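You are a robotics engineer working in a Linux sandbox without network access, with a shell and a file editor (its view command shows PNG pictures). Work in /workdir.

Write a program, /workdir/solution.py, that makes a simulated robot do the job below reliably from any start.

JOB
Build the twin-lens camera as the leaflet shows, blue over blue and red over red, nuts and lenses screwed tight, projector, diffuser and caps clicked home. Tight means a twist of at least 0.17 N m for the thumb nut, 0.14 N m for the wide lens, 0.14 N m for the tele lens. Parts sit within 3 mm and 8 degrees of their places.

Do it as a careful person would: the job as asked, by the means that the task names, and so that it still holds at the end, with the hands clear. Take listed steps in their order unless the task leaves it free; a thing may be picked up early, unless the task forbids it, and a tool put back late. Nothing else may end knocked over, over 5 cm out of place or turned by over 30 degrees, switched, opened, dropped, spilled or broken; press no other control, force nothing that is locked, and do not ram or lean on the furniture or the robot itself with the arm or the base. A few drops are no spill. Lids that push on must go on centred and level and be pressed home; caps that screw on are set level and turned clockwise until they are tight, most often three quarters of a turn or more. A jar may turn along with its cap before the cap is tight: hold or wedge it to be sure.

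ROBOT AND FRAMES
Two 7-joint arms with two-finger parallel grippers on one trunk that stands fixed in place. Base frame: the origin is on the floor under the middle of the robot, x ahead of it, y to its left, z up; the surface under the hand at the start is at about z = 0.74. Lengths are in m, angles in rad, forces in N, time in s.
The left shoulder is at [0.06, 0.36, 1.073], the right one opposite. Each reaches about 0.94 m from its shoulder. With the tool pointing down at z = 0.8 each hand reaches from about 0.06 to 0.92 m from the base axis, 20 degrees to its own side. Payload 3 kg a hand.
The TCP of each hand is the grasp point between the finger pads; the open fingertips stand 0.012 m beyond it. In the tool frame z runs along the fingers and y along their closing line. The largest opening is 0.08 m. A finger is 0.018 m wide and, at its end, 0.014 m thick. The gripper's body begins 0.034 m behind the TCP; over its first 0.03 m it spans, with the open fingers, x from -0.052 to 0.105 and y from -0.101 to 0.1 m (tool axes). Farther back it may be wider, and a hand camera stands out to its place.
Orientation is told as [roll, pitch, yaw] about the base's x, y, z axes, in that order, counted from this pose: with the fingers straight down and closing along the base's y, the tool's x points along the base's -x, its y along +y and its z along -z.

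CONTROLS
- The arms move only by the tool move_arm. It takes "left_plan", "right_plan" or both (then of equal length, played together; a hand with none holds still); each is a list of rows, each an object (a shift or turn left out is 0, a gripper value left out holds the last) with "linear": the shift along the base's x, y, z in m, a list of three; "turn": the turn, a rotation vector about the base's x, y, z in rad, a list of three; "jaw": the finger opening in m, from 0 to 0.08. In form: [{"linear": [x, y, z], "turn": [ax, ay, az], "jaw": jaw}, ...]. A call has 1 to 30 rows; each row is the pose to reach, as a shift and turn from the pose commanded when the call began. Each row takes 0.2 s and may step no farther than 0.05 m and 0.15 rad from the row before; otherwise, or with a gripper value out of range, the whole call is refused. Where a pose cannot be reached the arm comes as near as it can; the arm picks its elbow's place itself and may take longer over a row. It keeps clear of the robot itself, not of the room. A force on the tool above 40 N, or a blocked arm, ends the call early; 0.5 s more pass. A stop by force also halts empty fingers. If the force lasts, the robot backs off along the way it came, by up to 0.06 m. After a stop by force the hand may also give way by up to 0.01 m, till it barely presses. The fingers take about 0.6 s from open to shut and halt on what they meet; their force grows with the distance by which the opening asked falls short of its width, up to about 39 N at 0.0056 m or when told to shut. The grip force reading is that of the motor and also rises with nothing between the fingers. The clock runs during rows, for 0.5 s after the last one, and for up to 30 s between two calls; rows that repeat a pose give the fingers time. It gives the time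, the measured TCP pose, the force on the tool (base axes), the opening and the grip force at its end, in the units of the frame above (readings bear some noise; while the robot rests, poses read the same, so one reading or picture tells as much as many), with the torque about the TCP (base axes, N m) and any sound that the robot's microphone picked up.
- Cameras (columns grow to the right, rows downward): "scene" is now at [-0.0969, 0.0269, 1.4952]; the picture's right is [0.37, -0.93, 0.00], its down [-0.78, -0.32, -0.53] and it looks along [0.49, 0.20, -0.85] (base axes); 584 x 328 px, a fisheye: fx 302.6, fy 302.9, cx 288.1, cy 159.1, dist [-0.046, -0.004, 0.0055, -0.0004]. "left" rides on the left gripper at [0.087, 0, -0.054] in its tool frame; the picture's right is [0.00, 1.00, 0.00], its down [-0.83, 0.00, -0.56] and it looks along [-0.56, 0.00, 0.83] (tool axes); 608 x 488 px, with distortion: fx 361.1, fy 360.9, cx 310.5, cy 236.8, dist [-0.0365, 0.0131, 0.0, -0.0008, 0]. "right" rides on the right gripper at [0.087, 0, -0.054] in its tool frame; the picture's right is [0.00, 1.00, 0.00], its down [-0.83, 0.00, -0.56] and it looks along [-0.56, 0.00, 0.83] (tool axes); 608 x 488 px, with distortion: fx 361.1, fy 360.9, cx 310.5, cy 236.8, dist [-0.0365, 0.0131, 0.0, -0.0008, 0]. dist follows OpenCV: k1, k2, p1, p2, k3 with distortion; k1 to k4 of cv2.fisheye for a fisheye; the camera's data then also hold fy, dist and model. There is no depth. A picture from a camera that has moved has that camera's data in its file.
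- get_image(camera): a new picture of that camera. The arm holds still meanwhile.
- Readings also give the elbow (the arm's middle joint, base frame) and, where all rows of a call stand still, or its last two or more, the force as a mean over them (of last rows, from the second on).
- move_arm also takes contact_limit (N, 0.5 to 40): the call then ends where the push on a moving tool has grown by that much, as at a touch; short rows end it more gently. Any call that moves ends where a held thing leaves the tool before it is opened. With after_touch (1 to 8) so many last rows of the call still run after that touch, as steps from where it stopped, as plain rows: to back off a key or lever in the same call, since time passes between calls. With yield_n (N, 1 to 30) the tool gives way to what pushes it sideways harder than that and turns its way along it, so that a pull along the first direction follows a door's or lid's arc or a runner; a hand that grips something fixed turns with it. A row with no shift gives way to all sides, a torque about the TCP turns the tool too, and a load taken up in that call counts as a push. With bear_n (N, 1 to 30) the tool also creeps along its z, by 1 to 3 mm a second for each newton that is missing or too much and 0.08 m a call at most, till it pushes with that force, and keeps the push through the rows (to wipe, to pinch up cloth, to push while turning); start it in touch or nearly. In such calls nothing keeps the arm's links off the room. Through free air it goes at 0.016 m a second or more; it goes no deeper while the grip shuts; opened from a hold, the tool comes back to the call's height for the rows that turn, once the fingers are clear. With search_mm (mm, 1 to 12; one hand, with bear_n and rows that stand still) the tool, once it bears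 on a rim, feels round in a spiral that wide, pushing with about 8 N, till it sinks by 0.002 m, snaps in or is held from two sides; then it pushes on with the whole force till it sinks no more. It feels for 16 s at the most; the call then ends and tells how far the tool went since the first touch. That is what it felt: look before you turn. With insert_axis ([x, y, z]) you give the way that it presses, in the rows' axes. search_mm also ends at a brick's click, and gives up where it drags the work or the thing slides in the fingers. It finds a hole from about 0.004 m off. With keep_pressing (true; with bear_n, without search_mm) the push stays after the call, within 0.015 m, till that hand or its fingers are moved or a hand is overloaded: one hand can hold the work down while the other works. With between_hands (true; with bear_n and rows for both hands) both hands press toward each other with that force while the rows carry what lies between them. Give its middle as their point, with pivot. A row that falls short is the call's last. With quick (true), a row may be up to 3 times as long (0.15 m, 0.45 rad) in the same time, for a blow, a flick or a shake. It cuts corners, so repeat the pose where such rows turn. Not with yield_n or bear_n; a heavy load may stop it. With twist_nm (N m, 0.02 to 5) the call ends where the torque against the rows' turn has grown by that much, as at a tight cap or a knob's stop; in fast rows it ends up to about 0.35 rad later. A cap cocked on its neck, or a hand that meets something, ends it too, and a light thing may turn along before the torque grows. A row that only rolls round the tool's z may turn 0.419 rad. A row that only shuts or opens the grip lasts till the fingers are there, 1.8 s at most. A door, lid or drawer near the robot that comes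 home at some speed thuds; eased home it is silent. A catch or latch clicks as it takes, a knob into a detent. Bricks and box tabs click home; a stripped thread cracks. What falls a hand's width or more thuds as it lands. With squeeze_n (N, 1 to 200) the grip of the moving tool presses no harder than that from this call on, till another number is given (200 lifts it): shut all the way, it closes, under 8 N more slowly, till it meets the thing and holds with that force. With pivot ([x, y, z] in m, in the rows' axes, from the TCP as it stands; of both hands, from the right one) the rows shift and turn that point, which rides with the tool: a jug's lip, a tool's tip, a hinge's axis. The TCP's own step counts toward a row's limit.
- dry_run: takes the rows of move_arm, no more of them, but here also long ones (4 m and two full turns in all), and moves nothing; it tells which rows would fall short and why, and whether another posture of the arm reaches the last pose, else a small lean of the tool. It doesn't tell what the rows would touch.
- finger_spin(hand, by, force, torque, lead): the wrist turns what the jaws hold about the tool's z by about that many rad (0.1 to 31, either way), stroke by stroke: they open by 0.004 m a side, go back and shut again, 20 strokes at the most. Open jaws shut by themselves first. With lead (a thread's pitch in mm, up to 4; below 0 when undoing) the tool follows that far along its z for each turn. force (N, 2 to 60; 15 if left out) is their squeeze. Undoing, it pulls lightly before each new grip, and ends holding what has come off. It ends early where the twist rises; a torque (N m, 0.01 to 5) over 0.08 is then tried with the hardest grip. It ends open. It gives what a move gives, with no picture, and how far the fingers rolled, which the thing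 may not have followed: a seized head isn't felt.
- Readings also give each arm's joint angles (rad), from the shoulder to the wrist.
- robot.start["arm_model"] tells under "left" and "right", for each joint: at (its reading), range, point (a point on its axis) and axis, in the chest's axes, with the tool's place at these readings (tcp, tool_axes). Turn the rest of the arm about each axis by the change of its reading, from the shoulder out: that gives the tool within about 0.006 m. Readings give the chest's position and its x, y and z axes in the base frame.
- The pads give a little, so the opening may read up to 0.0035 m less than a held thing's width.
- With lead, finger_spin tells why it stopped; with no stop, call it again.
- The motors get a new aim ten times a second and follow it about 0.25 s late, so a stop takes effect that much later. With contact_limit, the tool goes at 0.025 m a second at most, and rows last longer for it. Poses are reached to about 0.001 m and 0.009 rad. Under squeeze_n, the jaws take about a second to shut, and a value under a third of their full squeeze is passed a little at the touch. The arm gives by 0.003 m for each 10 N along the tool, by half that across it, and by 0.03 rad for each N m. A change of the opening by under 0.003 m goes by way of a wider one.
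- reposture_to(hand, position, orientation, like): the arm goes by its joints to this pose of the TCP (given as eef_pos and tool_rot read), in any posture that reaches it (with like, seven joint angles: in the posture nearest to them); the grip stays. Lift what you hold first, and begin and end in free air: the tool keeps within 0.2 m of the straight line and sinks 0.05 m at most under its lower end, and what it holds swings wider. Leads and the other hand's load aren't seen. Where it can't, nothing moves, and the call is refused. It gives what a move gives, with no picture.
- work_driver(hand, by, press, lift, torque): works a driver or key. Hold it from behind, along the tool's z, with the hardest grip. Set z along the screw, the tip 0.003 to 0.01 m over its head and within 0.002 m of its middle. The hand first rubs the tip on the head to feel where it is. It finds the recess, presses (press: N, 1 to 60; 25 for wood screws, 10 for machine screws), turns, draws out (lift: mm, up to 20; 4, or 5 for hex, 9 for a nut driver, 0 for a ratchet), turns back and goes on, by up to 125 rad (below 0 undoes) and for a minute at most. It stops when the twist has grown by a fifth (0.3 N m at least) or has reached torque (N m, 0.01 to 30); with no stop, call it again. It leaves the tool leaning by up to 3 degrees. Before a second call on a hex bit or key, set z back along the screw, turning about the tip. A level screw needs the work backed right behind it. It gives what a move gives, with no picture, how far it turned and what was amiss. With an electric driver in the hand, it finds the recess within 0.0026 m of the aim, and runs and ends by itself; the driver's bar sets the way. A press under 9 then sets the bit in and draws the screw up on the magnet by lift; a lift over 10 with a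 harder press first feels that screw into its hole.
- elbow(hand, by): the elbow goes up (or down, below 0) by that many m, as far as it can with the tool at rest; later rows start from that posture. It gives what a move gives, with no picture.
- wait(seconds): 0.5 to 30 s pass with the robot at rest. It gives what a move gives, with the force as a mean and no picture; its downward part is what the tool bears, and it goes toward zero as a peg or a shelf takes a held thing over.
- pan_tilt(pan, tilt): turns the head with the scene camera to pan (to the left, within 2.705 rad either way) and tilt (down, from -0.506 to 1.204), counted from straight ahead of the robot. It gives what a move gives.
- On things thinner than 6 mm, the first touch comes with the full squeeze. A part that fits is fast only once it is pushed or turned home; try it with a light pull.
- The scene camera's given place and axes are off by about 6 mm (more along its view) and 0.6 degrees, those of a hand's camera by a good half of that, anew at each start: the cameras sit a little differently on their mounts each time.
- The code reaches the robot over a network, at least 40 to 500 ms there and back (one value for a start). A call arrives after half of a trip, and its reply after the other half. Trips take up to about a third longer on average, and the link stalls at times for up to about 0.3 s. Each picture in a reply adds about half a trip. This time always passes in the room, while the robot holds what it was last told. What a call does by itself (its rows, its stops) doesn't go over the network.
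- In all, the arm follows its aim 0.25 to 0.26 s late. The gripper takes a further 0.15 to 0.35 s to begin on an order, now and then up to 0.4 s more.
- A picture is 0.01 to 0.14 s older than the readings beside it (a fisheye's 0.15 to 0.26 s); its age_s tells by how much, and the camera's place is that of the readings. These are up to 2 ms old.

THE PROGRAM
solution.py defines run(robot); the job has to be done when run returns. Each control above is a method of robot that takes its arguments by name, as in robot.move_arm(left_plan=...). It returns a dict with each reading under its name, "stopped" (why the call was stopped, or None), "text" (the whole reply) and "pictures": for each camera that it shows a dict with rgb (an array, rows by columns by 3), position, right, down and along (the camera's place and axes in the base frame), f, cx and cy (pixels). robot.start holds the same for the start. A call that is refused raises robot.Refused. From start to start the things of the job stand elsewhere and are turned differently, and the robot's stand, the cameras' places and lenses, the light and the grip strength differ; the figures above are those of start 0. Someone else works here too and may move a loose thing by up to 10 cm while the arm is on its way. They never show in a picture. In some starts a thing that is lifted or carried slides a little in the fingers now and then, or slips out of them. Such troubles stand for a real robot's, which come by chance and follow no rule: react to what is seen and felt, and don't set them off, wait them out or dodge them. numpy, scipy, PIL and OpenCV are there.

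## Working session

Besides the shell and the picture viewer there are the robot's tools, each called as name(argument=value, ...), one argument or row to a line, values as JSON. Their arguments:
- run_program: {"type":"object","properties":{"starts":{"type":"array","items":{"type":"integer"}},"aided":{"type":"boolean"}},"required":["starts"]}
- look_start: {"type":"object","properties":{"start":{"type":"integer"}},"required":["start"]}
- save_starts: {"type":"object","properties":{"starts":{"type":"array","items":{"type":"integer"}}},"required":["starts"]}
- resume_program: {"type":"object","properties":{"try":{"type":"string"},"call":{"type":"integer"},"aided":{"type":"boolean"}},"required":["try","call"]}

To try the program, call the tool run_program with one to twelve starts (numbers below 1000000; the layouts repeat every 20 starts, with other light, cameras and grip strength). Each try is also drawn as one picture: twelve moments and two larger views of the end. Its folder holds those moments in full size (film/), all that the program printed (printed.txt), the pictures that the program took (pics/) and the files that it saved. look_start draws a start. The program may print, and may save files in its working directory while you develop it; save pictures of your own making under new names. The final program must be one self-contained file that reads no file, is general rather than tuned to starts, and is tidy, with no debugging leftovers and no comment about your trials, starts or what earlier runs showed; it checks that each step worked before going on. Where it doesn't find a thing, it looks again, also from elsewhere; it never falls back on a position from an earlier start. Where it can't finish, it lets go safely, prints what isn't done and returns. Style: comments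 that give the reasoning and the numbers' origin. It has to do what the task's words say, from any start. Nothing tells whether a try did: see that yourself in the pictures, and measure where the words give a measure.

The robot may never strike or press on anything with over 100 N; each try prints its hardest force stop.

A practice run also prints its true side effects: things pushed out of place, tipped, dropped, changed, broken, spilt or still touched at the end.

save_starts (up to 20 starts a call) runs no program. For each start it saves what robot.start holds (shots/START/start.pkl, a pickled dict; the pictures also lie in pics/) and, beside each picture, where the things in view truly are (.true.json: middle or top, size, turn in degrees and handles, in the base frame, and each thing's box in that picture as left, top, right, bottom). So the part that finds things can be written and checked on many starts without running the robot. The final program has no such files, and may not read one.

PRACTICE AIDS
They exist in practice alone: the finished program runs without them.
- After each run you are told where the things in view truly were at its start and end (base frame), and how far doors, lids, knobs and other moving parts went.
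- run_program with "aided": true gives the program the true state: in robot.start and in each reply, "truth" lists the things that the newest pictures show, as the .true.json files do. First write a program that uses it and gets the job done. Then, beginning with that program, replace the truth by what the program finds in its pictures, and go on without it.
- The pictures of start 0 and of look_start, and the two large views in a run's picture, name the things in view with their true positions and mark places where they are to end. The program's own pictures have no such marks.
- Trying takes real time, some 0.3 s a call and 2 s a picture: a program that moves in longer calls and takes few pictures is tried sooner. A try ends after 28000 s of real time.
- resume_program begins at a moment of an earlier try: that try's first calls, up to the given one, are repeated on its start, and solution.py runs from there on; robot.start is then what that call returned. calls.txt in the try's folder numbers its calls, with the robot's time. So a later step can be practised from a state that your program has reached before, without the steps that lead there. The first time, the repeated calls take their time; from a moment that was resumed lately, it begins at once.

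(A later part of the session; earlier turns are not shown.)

```bash
cd /workdir && ls -la . src dev && cat src/p0_head.py src/p1_models.py
```

```text
.:
total 44
drwxr-xr-x  8 agent agent 4096 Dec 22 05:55 .
drwxr-xr-x 22 root  root  4096 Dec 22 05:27 ..
drwxr-xr-x  2 agent agent 4096 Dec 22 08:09 dev
drwxr-xr-x  2 agent agent 4096 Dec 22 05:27 pics
drwxr-xr-x 33 agent agent 4096 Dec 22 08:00 runs
drwxr-xr-x 22 agent agent 4096 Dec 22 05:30 shots
-rw-r--r--  1 agent agent 7224 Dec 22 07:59 solution.py
drwxr-xr-x  2 agent agent 4096 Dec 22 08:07 src
drwxr-xr-x  3 agent agent 4096 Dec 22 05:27 start0

dev:
total 80
drwxr-xr-x 2 agent agent 4096 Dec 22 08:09 .
drwxr-xr-x 8 agent agent 4096 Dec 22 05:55 ..
-rw-r--r-- 1 agent agent 3961 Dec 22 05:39 ba.py
-rw-r--r-- 1 agent agent 1727 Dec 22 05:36 base.py
-rw-r--r-- 1 agent agent 1336 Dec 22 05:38 cam.py
-rw-r--r-- 1 agent agent 5885 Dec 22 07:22 mech.py
-rw-r--r-- 1 agent agent 5497 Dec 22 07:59 mech2.py
-rw-r--r-- 1 agent agent  691 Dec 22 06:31 pics.py
-rw-r--r-- 1 agent agent  785 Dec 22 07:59 t_cal.py
-rw-r--r-- 1 agent agent 1980 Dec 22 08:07 t_det.py
-rw-r--r-- 1 agent agent 1048 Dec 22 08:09 t_det2.py
-rw-r--r-- 1 agent agent 1238 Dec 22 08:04 t_dim.py
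-rw-r--r-- 1 agent agent 3394 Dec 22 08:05 t_dim2.py
-rw-r--r-- 1 agent agent  701 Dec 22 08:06 t_dim3.py
-rw-r--r-- 1 agent agent 1802 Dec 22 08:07 t_dim4.py
-rw-r--r-- 1 agent agent 1104 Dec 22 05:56 truth.py
-rw-r--r-- 1 agent agent  689 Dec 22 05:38 util.py
-rw-r--r-- 1 agent agent 1703 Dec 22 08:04 vis.py

src:
total 44
drwxr-xr-x 2 agent agent  4096 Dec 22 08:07 .
drwxr-xr-x 8 agent agent  4096 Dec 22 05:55 ..
-rw-r--r-- 1 agent agent   674 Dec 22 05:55 p0_head.py
-rw-r--r-- 1 agent agent  7972 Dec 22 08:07 p1_models.py
-rw-r--r-- 1 agent agent 12877 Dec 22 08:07 p2_vision.py
-rw-r--r-- 1 agent agent  7390 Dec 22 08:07 p3_find.py
"""Builds the twin-lens camera of the leaflet."""
from collections import namedtuple

import cv2
import numpy as np
from scipy.spatial.transform import Rotation

MM = 0.001
UP = np.array([0.0, 0.0, 1.0])


def spin(vector):
    return Rotation.from_rotvec(vector).as_matrix()


def rz(angle):
    return spin(UP * angle)


def turn_between(start, end):
    return Rotation.from_matrix(end @ start.T).as_rotvec()


def wrap(angle, period=2 * np.pi):
    return (angle + period / 2) % period - period / 2


def flat(vector):
    return float(np.hypot(vector[0], vector[1]))


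def grid(*axes):
    return np.stack(np.meshgrid(*axes, indexing="ij"), -1).reshape(-1, len(axes))


# ---------------------------------------------------------------- the parts

# Colours that a pixel can be tested for. HOLE is a spot darker than all around it, PLAIN is
# light without such a spot. Polished walls mirror the table, so they may have ANY colour.
TABLE, DARK, LIGHT, GOLD, PURPLE, BLUE, RED, GREEN, HOLE, PLAIN, ANY = range(11)

Solid = namedtuple("Solid", "centre low high radius bore half top wall")


def tube(radius, low, high, top, wall=None, bore=0, at=(0, 0)):
    return Solid(np.array(at) * MM, low * MM, high * MM, radius * MM, bore * MM, None,
                 top, top if wall is None else wall)


def box(half, low, high, top, wall=None, at=(0, 0)):
    return Solid(np.array(at) * MM, low * MM, high * MM, None, None, np.array(half) * MM,
                 top, top if wall is None else wall)


def spot(radius, level, colour, bore=0, at=(0, 0)):
    """A flat mark: a tube just high enough to be seen on the face that bears it."""
    return tube(radius, level, level + 0.02, colour, bore=bore, at=at)


# Sizes in mm, measured in close-up pictures, from the middle of each part's foot. On the base
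# and the plate x runs from blue to red.
EYE_X, STUD_X, PIN_XY = 50, 98, 15
MODELS = {
    "base": [box((112.3, 35.5), 0, 18, LIGHT, ANY), tube(12.8, 18, 26, DARK, bore=8.8),
             box((22, 4.5), 18, 18.02, BLUE, at=(-EYE_X, -29.5)),
             box((22, 4.5), 18, 18.02, RED, at=(EYE_X, -29.5))]
    + [tube(2.9, 18, 62.3, ANY, at=(side * STUD_X, 0)) for side in (-1, 1)]
    + [tube(2.9, 18, 21.7, GOLD, at=at + (side * EYE_X, 0))
       for side in (-1, 1) for at in grid((-PIN_XY, PIN_XY), (-PIN_XY, PIN_XY))],
    "board": [box((18.8, 18.8), 0, 2.2, GREEN), tube(13.3, 2.2, 14, DARK)]
    + [spot(3.4, 2.2, GOLD, 2.1, (side * PIN_XY, side * PIN_XY)) for side in (-1, 1)],
    "filter": [tube(9.7, 0.5, 14, GOLD, bore=8), tube(8, 0, 8.4, ANY)],
    "baffle": [tube(16.6, 0.5, 23, DARK, bore=14.5)],
    "projector": [tube(7.3, 0, 7.5, ANY), tube(10.7, 7.5, 27, PURPLE), spot(4, 27, ANY)],
    "spacer": [tube(7.7, 0, 30, LIGHT, ANY), spot(4.5, 30, HOLE)],
    "plate": [box((110.8, 23.7), 0, 6.2, DARK), spot(8.8, 6.2, ANY)]
    + [spot(3.9, 6.2, ANY, at=(side * STUD_X, 0)) for side in (-1, 1)]
    + [tube(18.2, 6.2, 10, BLUE, bore=13.6, at=(-EYE_X, 0)), spot(13.6, 6.2, ANY, at=(-EYE_X, 0)),
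       tube(14.3, 6.2, 10, RED, bore=9.7, at=(EYE_X, 0)), spot(9.7, 6.2, ANY, at=(EYE_X, 0))],
    "nut": [tube(6, 0, 4.2, ANY), tube(11.8, 4.2, 14, LIGHT, ANY), spot(3.4, 14, HOLE)],
    "diffuser": [tube(5, 0, 6.4, ANY), tube(11.8, 6.4, 16.2, LIGHT), spot(4, 16.2, PLAIN)],
    "wide": [tube(12, 0, 6.8, ANY), tube(19.9, 6.8, 13, BLUE), tube(19.9, 13, 39.3, DARK),
             tube(18.2, 39.3, 40.3, BLUE, DARK), spot(16, 40.3, ANY)],
    "tele": [tube(8, 0, 6.8, ANY), tube(15.8, 6.8, 13.3, RED), tube(15.8, 13.3, 58.4, DARK),
             tube(13.9, 58.4, 60.2, RED, DARK), spot(11.6, 60.2, ANY)],
    "blue cap": [tube(23, 0, 11.7, BLUE)],
    "red cap": [tube(18.4, 0, 11.7, RED)],
}


class Thing:
    """A model with its place: the middle of its foot and its axes."""

    def __init__(self, kind, position, axes=np.eye(3), solids=None):
        self.kind, self.position, self.axes = kind, np.array(position, float), axes
        self.solids = solids or MODELS[kind]
        self.height = max(solid.high for solid in self.solids)
        self.radius = max(solid.radius or flat(solid.half) for solid in self.solids)

    @property
    def yaw(self):
        return np.arctan2(self.axes[1, 0], self.axes[0, 0])

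    @property
    def tilt(self):
        return np.arccos(np.clip(self.axes[2, 2], -1, 1))

    def point(self, local):
        return self.position + np.asarray(local) @ self.axes.T

    def local(self, point):
        return (point - self.position) @ self.axes

    def moved(self, shift, turn=(0, 0, 0)):
        return Thing(self.kind, self.position + shift, spin(turn) @ self.axes, self.solids)

    def corners(self):
        """The corners of a box round the thing."""
        half = np.max([abs(s.centre) + (s.radius or s.half) for s in self.solids], 0)
        low = min(solid.low for solid in self.solids)
        return self.point(grid((-half[0], half[0]), (-half[1], half[1]), (low, self.height)))

    def cast(self, origin, rays):
        """Where each ray first meets the thing (in ray lengths), and the colour there."""
        origin, rays = self.local(origin), rays @ self.axes + 1e-12
        depth, colour = np.full(len(rays), np.inf), np.full(len(rays), TABLE)
        for solid in self.solids:
            start = origin[:2] - solid.centre
            faces = np.sort((np.array([solid.low, solid.high]) - origin[2]) / rays[:, 2:], 1)
            if solid.radius:
                enter, leave = through_circle(start, rays[:, :2], solid.radius)
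            else:
                near, far = (-solid.half - start) / rays[:, :2], (solid.half - start) / rays[:, :2]
                enter, leave = np.minimum(near, far).max(1), np.maximum(near, far).min(1)
            hit = np.maximum(enter, faces[:, 0])
            if solid.bore:
                enter, inner_wall = through_circle(start, rays[:, :2], solid.bore)
                hit = np.where((enter < hit) & (hit < inner_wall), inner_wall, hit)
            first = (hit > 0) & (hit < np.minimum(leave, faces[:, 1])) & (hit < depth)
            depth[first] = hit[first]
            colour[first] = np.where(hit == faces[:, 0], solid.top, solid.wall)[first]
        return depth, colour

    def edges(self, eye):
        """Points 2 mm apart on all rims and outlines as seen from eye, with their tangents."""
        eye, lines = self.local(eye), []

        def line(start, end):
            count = int(np.linalg.norm(end - start) / (2 * MM))
            if count:
                along = (np.arange(count)[:, None] + 0.5) / count
                lines.append(np.c_[start + along * (end - start), np.tile(end - start, (count, 1))])

        for solid in self.solids:
            foot, head = (np.r_[solid.centre, level] for level in (solid.low, solid.high))
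            ends = (head, foot) if solid.high - solid.low > 0.1 * MM else (head,)
            if solid.radius:
                for end, radius in [(e, solid.radius) for e in ends] + [(head, solid.bore)]:
                    angle = np.linspace(0, 2 * np.pi, int(np.pi * radius / MM), endpoint=False)
                    out = np.c_[np.cos(angle), np.sin(angle), 0 * angle]
                    lines.append(np.c_[end + radius * out, np.cross(UP, out)])
                to_eye = eye - foot
                graze = np.arccos(min(1, solid.radius / max(flat(to_eye), MM)))
                for angle in np.arctan2(to_eye[1], to_eye[0]) + np.array([-graze, graze]):
                    out = solid.radius * rz(angle)[:, 0]
                    line(foot + out, head + out)
            else:
                ring = np.c_[solid.half * [[-1, -1], [1, -1], [1, 1], [-1, 1]], np.zeros(4)]
                for k in range(4):
                    for end in ends:
                        line(end + ring[k - 1], end + ring[k])
        lines = np.vstack(lines)
        tangents = lines[:, 3:] / np.linalg.norm(lines[:, 3:], axis=1, keepdims=True)
        return self.point(lines[:, :3]), tangents @ self.axes.T


def through_circle(start, steps, radius):
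    """Where flat rays enter and leave a circle round the origin; a miss gives an empty span."""
    a, b = (steps ** 2).sum(1), steps @ start
    root = np.sqrt(np.maximum(b * b - a * (start @ start - radius ** 2), 0))
    return (-b - root) / a, (-b + root) / a


def fingers(position, axes, opening):
    """The two fingers, a little oversize, as a thing in the tool's axes."""
    inner = opening / 2 / MM
    solids = [box((10, 8), -9, 13, ANY, at=(0, side * (inner + 7.5))) for side in (-1, 1)]
    solids += [box((13, 13), -60, -5, ANY, at=(0, side * (inner + 16))) for side in (-1, 1)]
    return Thing("fingers", position, axes, solids)
```

```bash
cd /workdir && cat src/p2_vision.py src/p3_find.py
```

```text
# ---------------------------------------------------------------- seeing

def camera_axes(picture):
    axes = np.transpose([picture["right"], picture["down"], picture["along"]])
    return Rotation.from_matrix(axes).as_matrix()


class View:
    """A hand camera's picture, with its colour masks and the fingers that stand in it."""

    def __init__(self, picture, hand, mount, table_tint=None):
        self.hand, self.told_axes = hand, camera_axes(picture)
        self.focal = np.array([picture["f"], picture["fy"]])
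        self.centre = np.array([picture["cx"], picture["cy"]])
        self.dist = np.array(picture["dist"], float)
        self.rgb = picture["rgb"].astype(np.float32)
        self.size = np.array(self.rgb.shape[1::-1])
        self.tint, self.masks = colour_masks(self.rgb, table_tint)
        self.remount(mount)

    def remount(self, mount):
        """Places the camera by its offset from the TCP and a small turn, in its own axes."""
        self.position = self.hand.position + self.told_axes @ mount[:3]
        self.axes = self.told_axes @ spin(mount[3:])

    def project(self, points):
        seen = (points - self.position) @ self.axes
        # Clipped well outside the picture, where the lens formula would fold back.
        xy = np.clip(seen[..., :2] / np.maximum(seen[..., 2:], MM), -1.5, 1.5)
        x, y, r2 = xy[..., 0], xy[..., 1], (xy ** 2).sum(-1)
        k1, k2, p1, p2, k3 = self.dist
        gain = 1 + r2 * (k1 + r2 * (k2 + r2 * k3))
        bent = np.stack([x * gain + 2 * p1 * x * y + p2 * (r2 + 2 * x * x),
                         y * gain + 2 * p2 * x * y + p1 * (r2 + 2 * y * y)], -1)
        return bent * self.focal + self.centre

    def rays(self, pixels):
        bent = (np.reshape(pixels, (-1, 1, 2)) - self.centre) / self.focal
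        xy = cv2.undistortPoints(bent, np.eye(3), self.dist).reshape(-1, 2)
        return np.c_[xy, np.ones(len(xy))] @ self.axes.T

    def on_level(self, pixels, level):
        rays = self.rays(pixels)
        return self.position + rays * (level - self.position[2]) / np.minimum(rays[:, 2:], -1e-3)

    def inside(self, pixels, margin=1):
        return ((pixels >= margin) & (pixels <= self.size - 1 - margin)).all(-1)

    def cast(self, things, rays):
        """Depth, colour and index of the first thing on each ray; -1 where there is none."""
        depth, colour = np.full(len(rays), np.inf), np.full(len(rays), TABLE)
        index = np.full(len(rays), -1)
        for k, thing in enumerate(things):
            hit, shade = thing.cast(self.position, rays)
            first = hit < depth
            depth[first], colour[first], index[first] = hit[first], shade[first], k
        return depth, colour, index


def colour_masks(rgb, tint):
    """Sorts pixels by their colour relative to the teal table, which cancels the light's cast.

    Colours are log ratios. Relative to the table, (red/green, blue/green) is (0.22, 0) for grey,
    (1.15, 0) red, (-0.2, 0.5) blue, (0.55, 0.6) purple, (0.36, -0.7) gold and (-0.24, -0.26)
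    green; the limits lie between those. Dark and light overlap, for gloss and shadow.
    """
    log = np.log(cv2.GaussianBlur(rgb, (0, 0), 0.7) + 4)
    ratios, light = log[..., ::2] - log[..., 1:2], log.mean(2)
    if tint is None:
        # Of the large areas in view the table is the least red.
        tint = np.array([np.percentile(ratios[..., 0], 10), np.median(ratios[..., 1])])
        for _ in range(3):
            tint = np.median(ratios[np.linalg.norm(ratios - tint, axis=2) < 0.08], 0)
    red, blue = np.moveaxis(ratios - tint, 2, 0)
    teal = np.hypot(red, blue) < 0.05
    light -= np.median(light[teal] if teal.any() else light)
    grey = (red > 0.11) & (red < 0.45) & (abs(blue) < 0.2)
    # 25 px is wider than any part's bore looks from the nearest view.
    pit = cv2.morphologyEx(light, cv2.MORPH_BLACKHAT, np.ones((25, 25), np.uint8))
    masks = np.ones((ANY + 1,) + light.shape, bool)
    masks[TABLE] = (red > -0.12) & (red < 0.11) & (abs(blue) < 0.11) & (light > -1)
    masks[DARK] = grey & (light < -0.15) | (light < -0.6) & (red < 0.45) & (abs(blue) < 0.25)
    masks[LIGHT] = grey & (light > -0.35)
    masks[GOLD] = (blue < -0.22) & (red > 0.08)
    masks[PURPLE] = (blue > 0.2) & (red > 0.3)
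    masks[BLUE] = (blue > 0.2) & (red < 0.17)
    masks[RED] = (red > 0.5) & (abs(blue) < 0.25)
    masks[GREEN] = (blue < -0.1) & (red < 0.08)
    masks[HOLE] = pit > 0.2
    masks[PLAIN] = masks[LIGHT] & (pit < 0.12)
    return tint, masks


def stencil(view, thing, others, halo):
    """Points on the thing that the view should show, with their colours.

    With halo, also points in a band of 2 to 5 mm round its outline, which should show the table.
    """
    outline = view.project(thing.corners())
    per_mm = view.focal[0] * MM / max((thing.position - view.position) @ view.axes[:, 2], 0.05)
    low = np.maximum(outline.min(0) - 6 * per_mm, 1)
    high = np.minimum(outline.max(0) + 6 * per_mm, view.size - 2)
    if (high - low).min() < 4:
        return np.zeros((0, 3)), np.zeros(0, int)
    step = max(1, np.sqrt((high - low).prod() / 3000))
    columns, rows = (np.arange(a, b, step) for a, b in zip(low, high))
    rays = view.rays(grid(columns, rows))
    depth, colour, index = view.cast([thing, view.hand] + others, rays)
    keep = (index == 0) & (colour != ANY)
    if halo:
        empty = (index < 0).reshape(len(columns), -1).astype(np.uint8)
        away = cv2.distanceTransform(empty, cv2.DIST_L2, 3).ravel() * step / per_mm
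        own = (index != 0).reshape(len(columns), -1).astype(np.uint8)
        near = cv2.distanceTransform(own, cv2.DIST_L2, 3).ravel() * step / per_mm
        band = (away > 2) & (near < 5 + step / per_mm)
        depth[band] = (thing.position - view.position) @ view.axes[:, 2]
        keep |= band
    return view.position + rays[keep] * depth[keep, None], colour[keep]


def agreement(view, points, colours):
    """How well stencils (one for each leading index) fit: 1 is perfect.

    Each colour counts alike, so a thin ring or a small hole weighs as much as a large wall.
    """
    pixels = np.clip(np.rint(view.project(points)).astype(int), 0, view.size - 1)
    hits = view.masks[colours, pixels[..., 1], pixels[..., 0]]
    shares = [hits[..., colours == c].mean(-1) for c in set(colours) if (colours == c).sum() > 3]
    return np.prod(shares, 0) ** (1 / len(shares)) if shares else np.zeros(points.shape[:-2])


def match(view, thing, others=(), halo=False):
    return float(agreement(view, *stencil(view, thing, list(others), halo)))


def slide(view, thing, reach, turns=(0,), others=(), halo=True):
    """The thing at the level shift (within reach) and turn where its colours fit best."""
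    points, colours = stencil(view, thing, list(others), halo)
    if not len(points):
        return thing
    # 80 points of each colour are enough to rank the places.
    few = np.concatenate([np.flatnonzero(colours == c)[::1 + (colours == c).sum() // 80]
                          for c in set(colours)])
    points, colours = points[few] - thing.position, colours[few]
    steps = np.linspace(-reach, reach, 11)
    shifts = grid(steps, steps, [0])
    scores = np.array([agreement(view, (thing.position + shifts)[:, None] + points @ rz(turn).T,
                                 colours) for turn in turns])
    best = scores >= scores.max() - 0.01
    k = np.argmax(best.sum(1))
    return thing.moved(shifts[best[k]].mean(0), UP * turns[k])


Edges = namedtuple("Edges", "points normals pixels expected")


def find_edges(view, things, others, width):
    """Pairs the things' visible colour borders with the nearest strong edges in the picture."""
    points, tangents = map(np.vstack, zip(*(thing.edges(view.position) for thing in things)))
    pixels = view.project(points)
    along = view.project(points + tangents * 0.1 * MM) - pixels
    normals = along[:, ::-1] * (1, -1) / (np.linalg.norm(along, axis=1, keepdims=True) + 1e-9)
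    keep = view.inside(pixels, width + 2)
    points, pixels, normals = points[keep], pixels[keep], normals[keep]
    if not len(points):
        return Edges(points, normals, pixels, 0)
    scene = [view.hand] + things + others
    # A point is hidden by anything more than 0.5% nearer the camera, or next to a finger.
    visible = view.cast(scene, points - view.position)[0] > 0.995
    (_, colour_a, index_a), (_, colour_b, index_b) = (
        view.cast(scene, view.rays(pixels + side * normals)) for side in (-1, 1))
    keep = visible & (colour_a != colour_b) & (index_a != 0) & (index_b != 0)
    keep &= (colour_a != PLAIN) & (colour_b != PLAIN)
    points, pixels, normals = points[keep], pixels[keep], normals[keep]
    if not len(points):
        return Edges(points, normals, pixels, 0)
    offsets = np.arange(-width - 1, width + 1.1, 0.25)
    across = (pixels[:, None] + normals[:, None] * offsets[:, None]).astype(np.float32)
    profile = cv2.remap(view.rgb, across[..., 0], across[..., 1], cv2.INTER_LINEAR)
    profile = cv2.GaussianBlur(profile, (9, 1), 2, borderType=cv2.BORDER_REPLICATE)
    slope, offsets = np.linalg.norm(profile[:, 4:] - profile[:, :-4], axis=2), offsets[2:-2]
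    peaks = (slope[:, 1:-1] >= slope[:, :-2]) & (slope[:, 1:-1] >= slope[:, 2:])
    appeal = slope[:, 1:-1] * peaks * np.exp(-0.5 * (offsets[1:-1] / width) ** 2)
    row, peak = np.arange(len(points)), appeal.argmax(1) + 1
    before, top, after = (slope[row, peak + k] for k in (-1, 0, 1))
    offset = offsets[peak] + 0.125 * (after - before) / np.maximum(2 * top - before - after, 1e-3)
    # Grain alone gives slopes of up to 4 grey levels a pixel.
    keep = (appeal.max(1) > 0) & (top > 5)
    found = pixels + normals * offset[:, None]
    return Edges(points[keep], normals[keep], found[keep], len(points))


def solve(residuals, spread, start):
    """Robust Gauss-Newton on pixel residuals; spread is each unknown's prior deviation."""
    free, x = np.flatnonzero(spread), np.array(start, float)
    prior = np.diag(1 / np.asarray(spread, float)[free] ** 2)
    for scale in (2, 1, 0.5, 0.5):
        r = residuals(x)
        slopes = np.array([residuals(x + 1e-5 * np.eye(len(x))[k]) - r for k in free]) / 1e-5
        weighted = slopes / (1 + (r / scale) ** 2)
        x[free] -= np.linalg.solve(weighted @ slopes.T + prior, weighted @ r + prior @ x[free])
    return x


def fit(view, things, spread, others=(), axes=np.eye(3), widths=(4, 2, 1.5)):
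    """Moves things as one body onto the picture's edges.

    spread gives the prior deviation of three shifts and three turns along axes; 0 holds one
    fixed. Returns the moved things and the share of their edges that lie within a pixel.
    """
    origin, x, share = things[0].position, np.zeros(6), 0

    def placed(x):
        shift, turn = axes @ x[:3], axes @ x[3:]
        arms = [thing.position - origin for thing in things]
        return [t.moved(shift + spin(turn) @ arm - arm, turn) for t, arm in zip(things, arms)]

    for width in widths:
        edges = find_edges(view, placed(x), list(others), width)
        if len(edges.points) < 8:
            return placed(x), 0
        arms = (edges.points - origin - axes @ x[:3]) @ spin(axes @ x[3:])

        def residuals(x):
            points = origin + axes @ x[:3] + arms @ spin(axes @ x[3:]).T
            return ((view.project(points) - edges.pixels) * edges.normals).sum(1)

        x = solve(residuals, spread, x)
        share = (abs(residuals(x)) < 1).sum() / edges.expected
    return placed(x), share



def fit_mount(views, thing, mount, others=()):
    """Solves for the camera's mount and the thing's place together, from views all round it.

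    An error of the mount turns with the hand while the thing stays put; that tells them apart.
    """
    others, x = list(others), np.zeros(10)
    # The priors are the stated mount errors, then a wide one for x, y and yaw and 1 mm for z.
    spread = np.r_[[4 * MM] * 3, [0.006] * 3, 0.02, 0.02, MM, 0.1]
    loose = (5 * MM, 5 * MM, 3 * MM, 0.005, 0.005, 0.03)
    seen = [fit(v, [slide(v, thing, 10 * MM, (0,), others)], loose, others)[0][0] for v in views]
    for width in (2, 2, 1.5):
        edges = [find_edges(view, [t], others, width) for view, t in zip(views, seen)]
        local = [t.local(e.points) for t, e in zip(seen, edges)]

        def residuals(x):
            placed, rows = thing.moved(x[6:9], UP * x[9]), []
            for view, e, points in zip(views, edges, local):
                view.remount(mount + x[:6])
                rows.append(((view.project(placed.point(points)) - e.pixels) * e.normals).sum(1))
            return np.concatenate(rows)

        x = solve(residuals, spread, x)
        share = (abs(residuals(x)) < 1).sum() / max(1, sum(e.expected for e in edges))
        seen = [thing.moved(x[6:9], UP * x[9])] * len(views)
    return mount + x[:6], seen[0], share


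# ---------------------------------------------------------------- finding

# For each small part, the colour of a blob that gives it away, the blob's height over the
# table, and the least and greatest width that the blob may have (mm).
SEEDS = {"board": (GREEN, 2, 15, 50), "filter": (GOLD, 8, 10, 30), "baffle": (DARK, 12, 22, 55),
         "projector": (PURPLE, 17, 14, 38), "spacer": (HOLE, 30, 3, 13), "nut": (HOLE, 14, 3, 11),
         "diffuser": (LIGHT, 12, 16, 36), "wide": (DARK, 24, 28, 70), "tele": (DARK, 32, 26, 70),
         "blue cap": (BLUE, 7, 32, 60), "red cap": (RED, 7, 26, 50)}
# Whole parts in plain sight match at over 0.85; other things that are taken for them, under 0.7.
GOOD_MATCH = 0.78
PLATE_REST = 14 * MM


def blobs(view, colour, level, least, most):
    """Where blobs of this colour and width (mm) would lie if they were at this level."""
    mask = view.masks[colour].astype(np.uint8)
    if colour == HOLE:
        mask &= cv2.blur(view.masks[LIGHT].astype(np.float32), (15, 15)) > 0.4
    elif colour == GREEN:
        # A board's barrel splits its green into corners, which are joined again here.
        mask = cv2.morphologyEx(mask, cv2.MORPH_OPEN, np.ones((3, 3), np.uint8))
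        mask |= view.masks[DARK] & (cv2.dilate(mask, np.ones((9, 9), np.uint8)) > 0)
    _, _, stats, centres = cv2.connectedComponentsWithStats(mask)
    if len(stats) < 2:
        return np.zeros((0, 3))
    places = view.on_level(centres[1:], level)
    distance = (places - view.position) @ view.axes[:, 2]
    width = np.sqrt(stats[1:, cv2.CC_STAT_AREA] * 4 / np.pi) * distance / view.focal[0] / MM
    return places[(width > least) & (width < most) & (distance < 0.6)]


def in_sight(view, thing, others=()):
    """The share of the thing's outline that is in the picture and hidden by nothing else."""
    points = thing.edges(view.position)[0][::3]
    hidden = view.cast([view.hand, *others], points - view.position)[0] < 0.995
    return float((view.inside(view.project(points), 2) & ~hidden).mean())


def spread_of(thing, shift=3 * MM, turn=0.05):
    """The prior for a thing that stands level at a known height."""
    return shift, shift, 0, 0, 0, turn if thing.kind in ("base", "plate", "board") else 0


def locate(view, thing, reach, others=(), any_turn=False):
    """The thing fitted to the view within reach of where it is thought to be, and its match."""
    others, turns = list(others), (0,)
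    if thing.kind == "board":
        turns = np.radians(np.arange(-90, 90, 6) if any_turn else (0, -6, 6))
    thing = slide(view, thing, reach, turns, others)
    (thing,), _ = fit(view, [thing], spread_of(thing), others)
    if thing.kind == "board":
        # Only the two gold rings tell a board from itself a quarter turn on.
        thing = max(thing, thing.moved(0, UP * np.pi / 2), key=lambda t: match(view, t, others))
    return thing, match(view, thing, others, halo=True)


def guesses(view, kind, table):
    """Rough places for a kind of part; base and plate bear blue and red 100 mm apart."""
    if kind in SEEDS:
        colour, level, least, most = SEEDS[kind]
        return [Thing(kind, [x, y, table]) for x, y, _ in
                blobs(view, colour, table + level * MM, least, most)]
    found = []
    for foot, level, aside in ([(0, 18, 29.5)] if kind == "base" else [(PLATE_REST, 9, 0), (0, 9, 0)]):
        for blue in blobs(view, BLUE, table + foot + level * MM, 12, 40):
            for red in blobs(view, RED, table + foot + level * MM, 12, 40):
                if abs(flat(red - blue) - 2 * EYE_X * MM) < 8 * MM:
                    axes = rz(np.arctan2(*(red - blue)[1::-1]))
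                    middle = (red + blue) / 2 + axes @ [0, aside * MM, -level * MM]
                    found.append(Thing(kind, middle, axes))
    return found


def detect(view, kinds, table, others=()):
    """All things of these kinds that the view shows well, with their matches."""
    found, others = [], list(others)
    for kind in kinds:
        for guess in guesses(view, kind, table):
            if in_sight(view, guess, others) < 0.6 or match(view, guess, others, True) == 0 \
                    and kind in ("spacer", "nut"):
                continue
            thing, score = locate(view, guess, 12 * MM if kind == "board" else 7 * MM, others, True)
            if score > GOOD_MATCH and in_sight(view, thing, others) > 0.7:
                found.append((score, thing))
    return found


def footprint_gap(thing, points):
    """How far points lie, seen from above, outside the thing; negative inside."""
    local, solid = thing.local(np.atleast_2d(points))[:, :2], thing.solids[0]
    if solid.half is None:
        return np.linalg.norm(local, axis=1) - thing.radius
    return (abs(local) - solid.half).max(1)


def elect(sightings, wanted):
    """Picks the things that most and best sightings agree on; wanted lists a kind for each."""
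    def support(thing):
        return sum(score - 0.7 for score, other in sightings if other.kind == thing.kind
                   and flat(other.position - thing.position) < 12 * MM)

    chosen, wanted = [], list(wanted)
    for _, thing in sorted(sightings, key=lambda s: (s[1].kind in SEEDS, -support(s[1]), -s[0])):
        if thing.kind in wanted and all(footprint_gap(c, thing.position) > 3 * MM for c in chosen):
            wanted.remove(thing.kind)
            chosen.append(thing)
    return chosen


class Ground:
    """A plan of the table in cells of 4 mm: where bare table has been seen."""

    CELL = 4 * MM

    def __init__(self, level):
        self.xs, self.ys = np.arange(0.1, 1.05, self.CELL), np.arange(-0.75, 0.95, self.CELL)
        self.cells = grid(self.xs, self.ys, [level]).reshape(len(self.xs), -1, 3)
        self.bare = np.zeros(self.cells.shape[:2], bool)
        self.seen = self.bare.copy()

    def add(self, view):
        pixels = np.rint(view.project(self.cells)).astype(int)
        inside = view.inside(pixels) & ((self.cells - view.position) @ view.axes[:, 2] > 0)
        bare = cv2.medianBlur(view.masks[TABLE].astype(np.uint8), 3) > 0
        self.seen |= inside
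        self.bare[inside] |= bare[pixels[inside][:, 1], pixels[inside][:, 0]]

    def leaflet(self):
        """The middle and heading of the leaflet's lower edge, or None.

        That edge is 420 mm long, with bare table before it and beside it but none behind.
        """
        sign = np.where(self.bare, 1.0, -1.0) * self.seen
        steps = np.arange(-66, 67) * self.CELL
        offsets, best = grid(steps, steps, [0]), (0.7, None)
        for heading in np.radians(np.arange(-46, 47, 2)):
            depth, side, _ = abs(offsets @ rz(heading)).T
            behind = (offsets @ rz(heading))[:, 0] > 0
            zones = ((1, ~behind & (depth < 0.012) & (side < 0.21)),
                     (-1, behind & (depth < 0.012) & (side < 0.21)),
                     (-1, behind & (depth < 0.06) & (side < 0.21)),
                     (1, (depth < 0.016) & (side > 0.21) & (side < 0.24)))
            kernel = sum(want * zone / zone.sum() for want, zone in zones) / len(zones)
            score = cv2.filter2D(sign, -1, kernel.reshape(len(steps), -1),
                                 borderType=cv2.BORDER_CONSTANT)
            if score.max() > best[0]:
                best = score.max(), (self.cells.reshape(-1, 3)[score.argmax()], heading)
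        return best[1]
```

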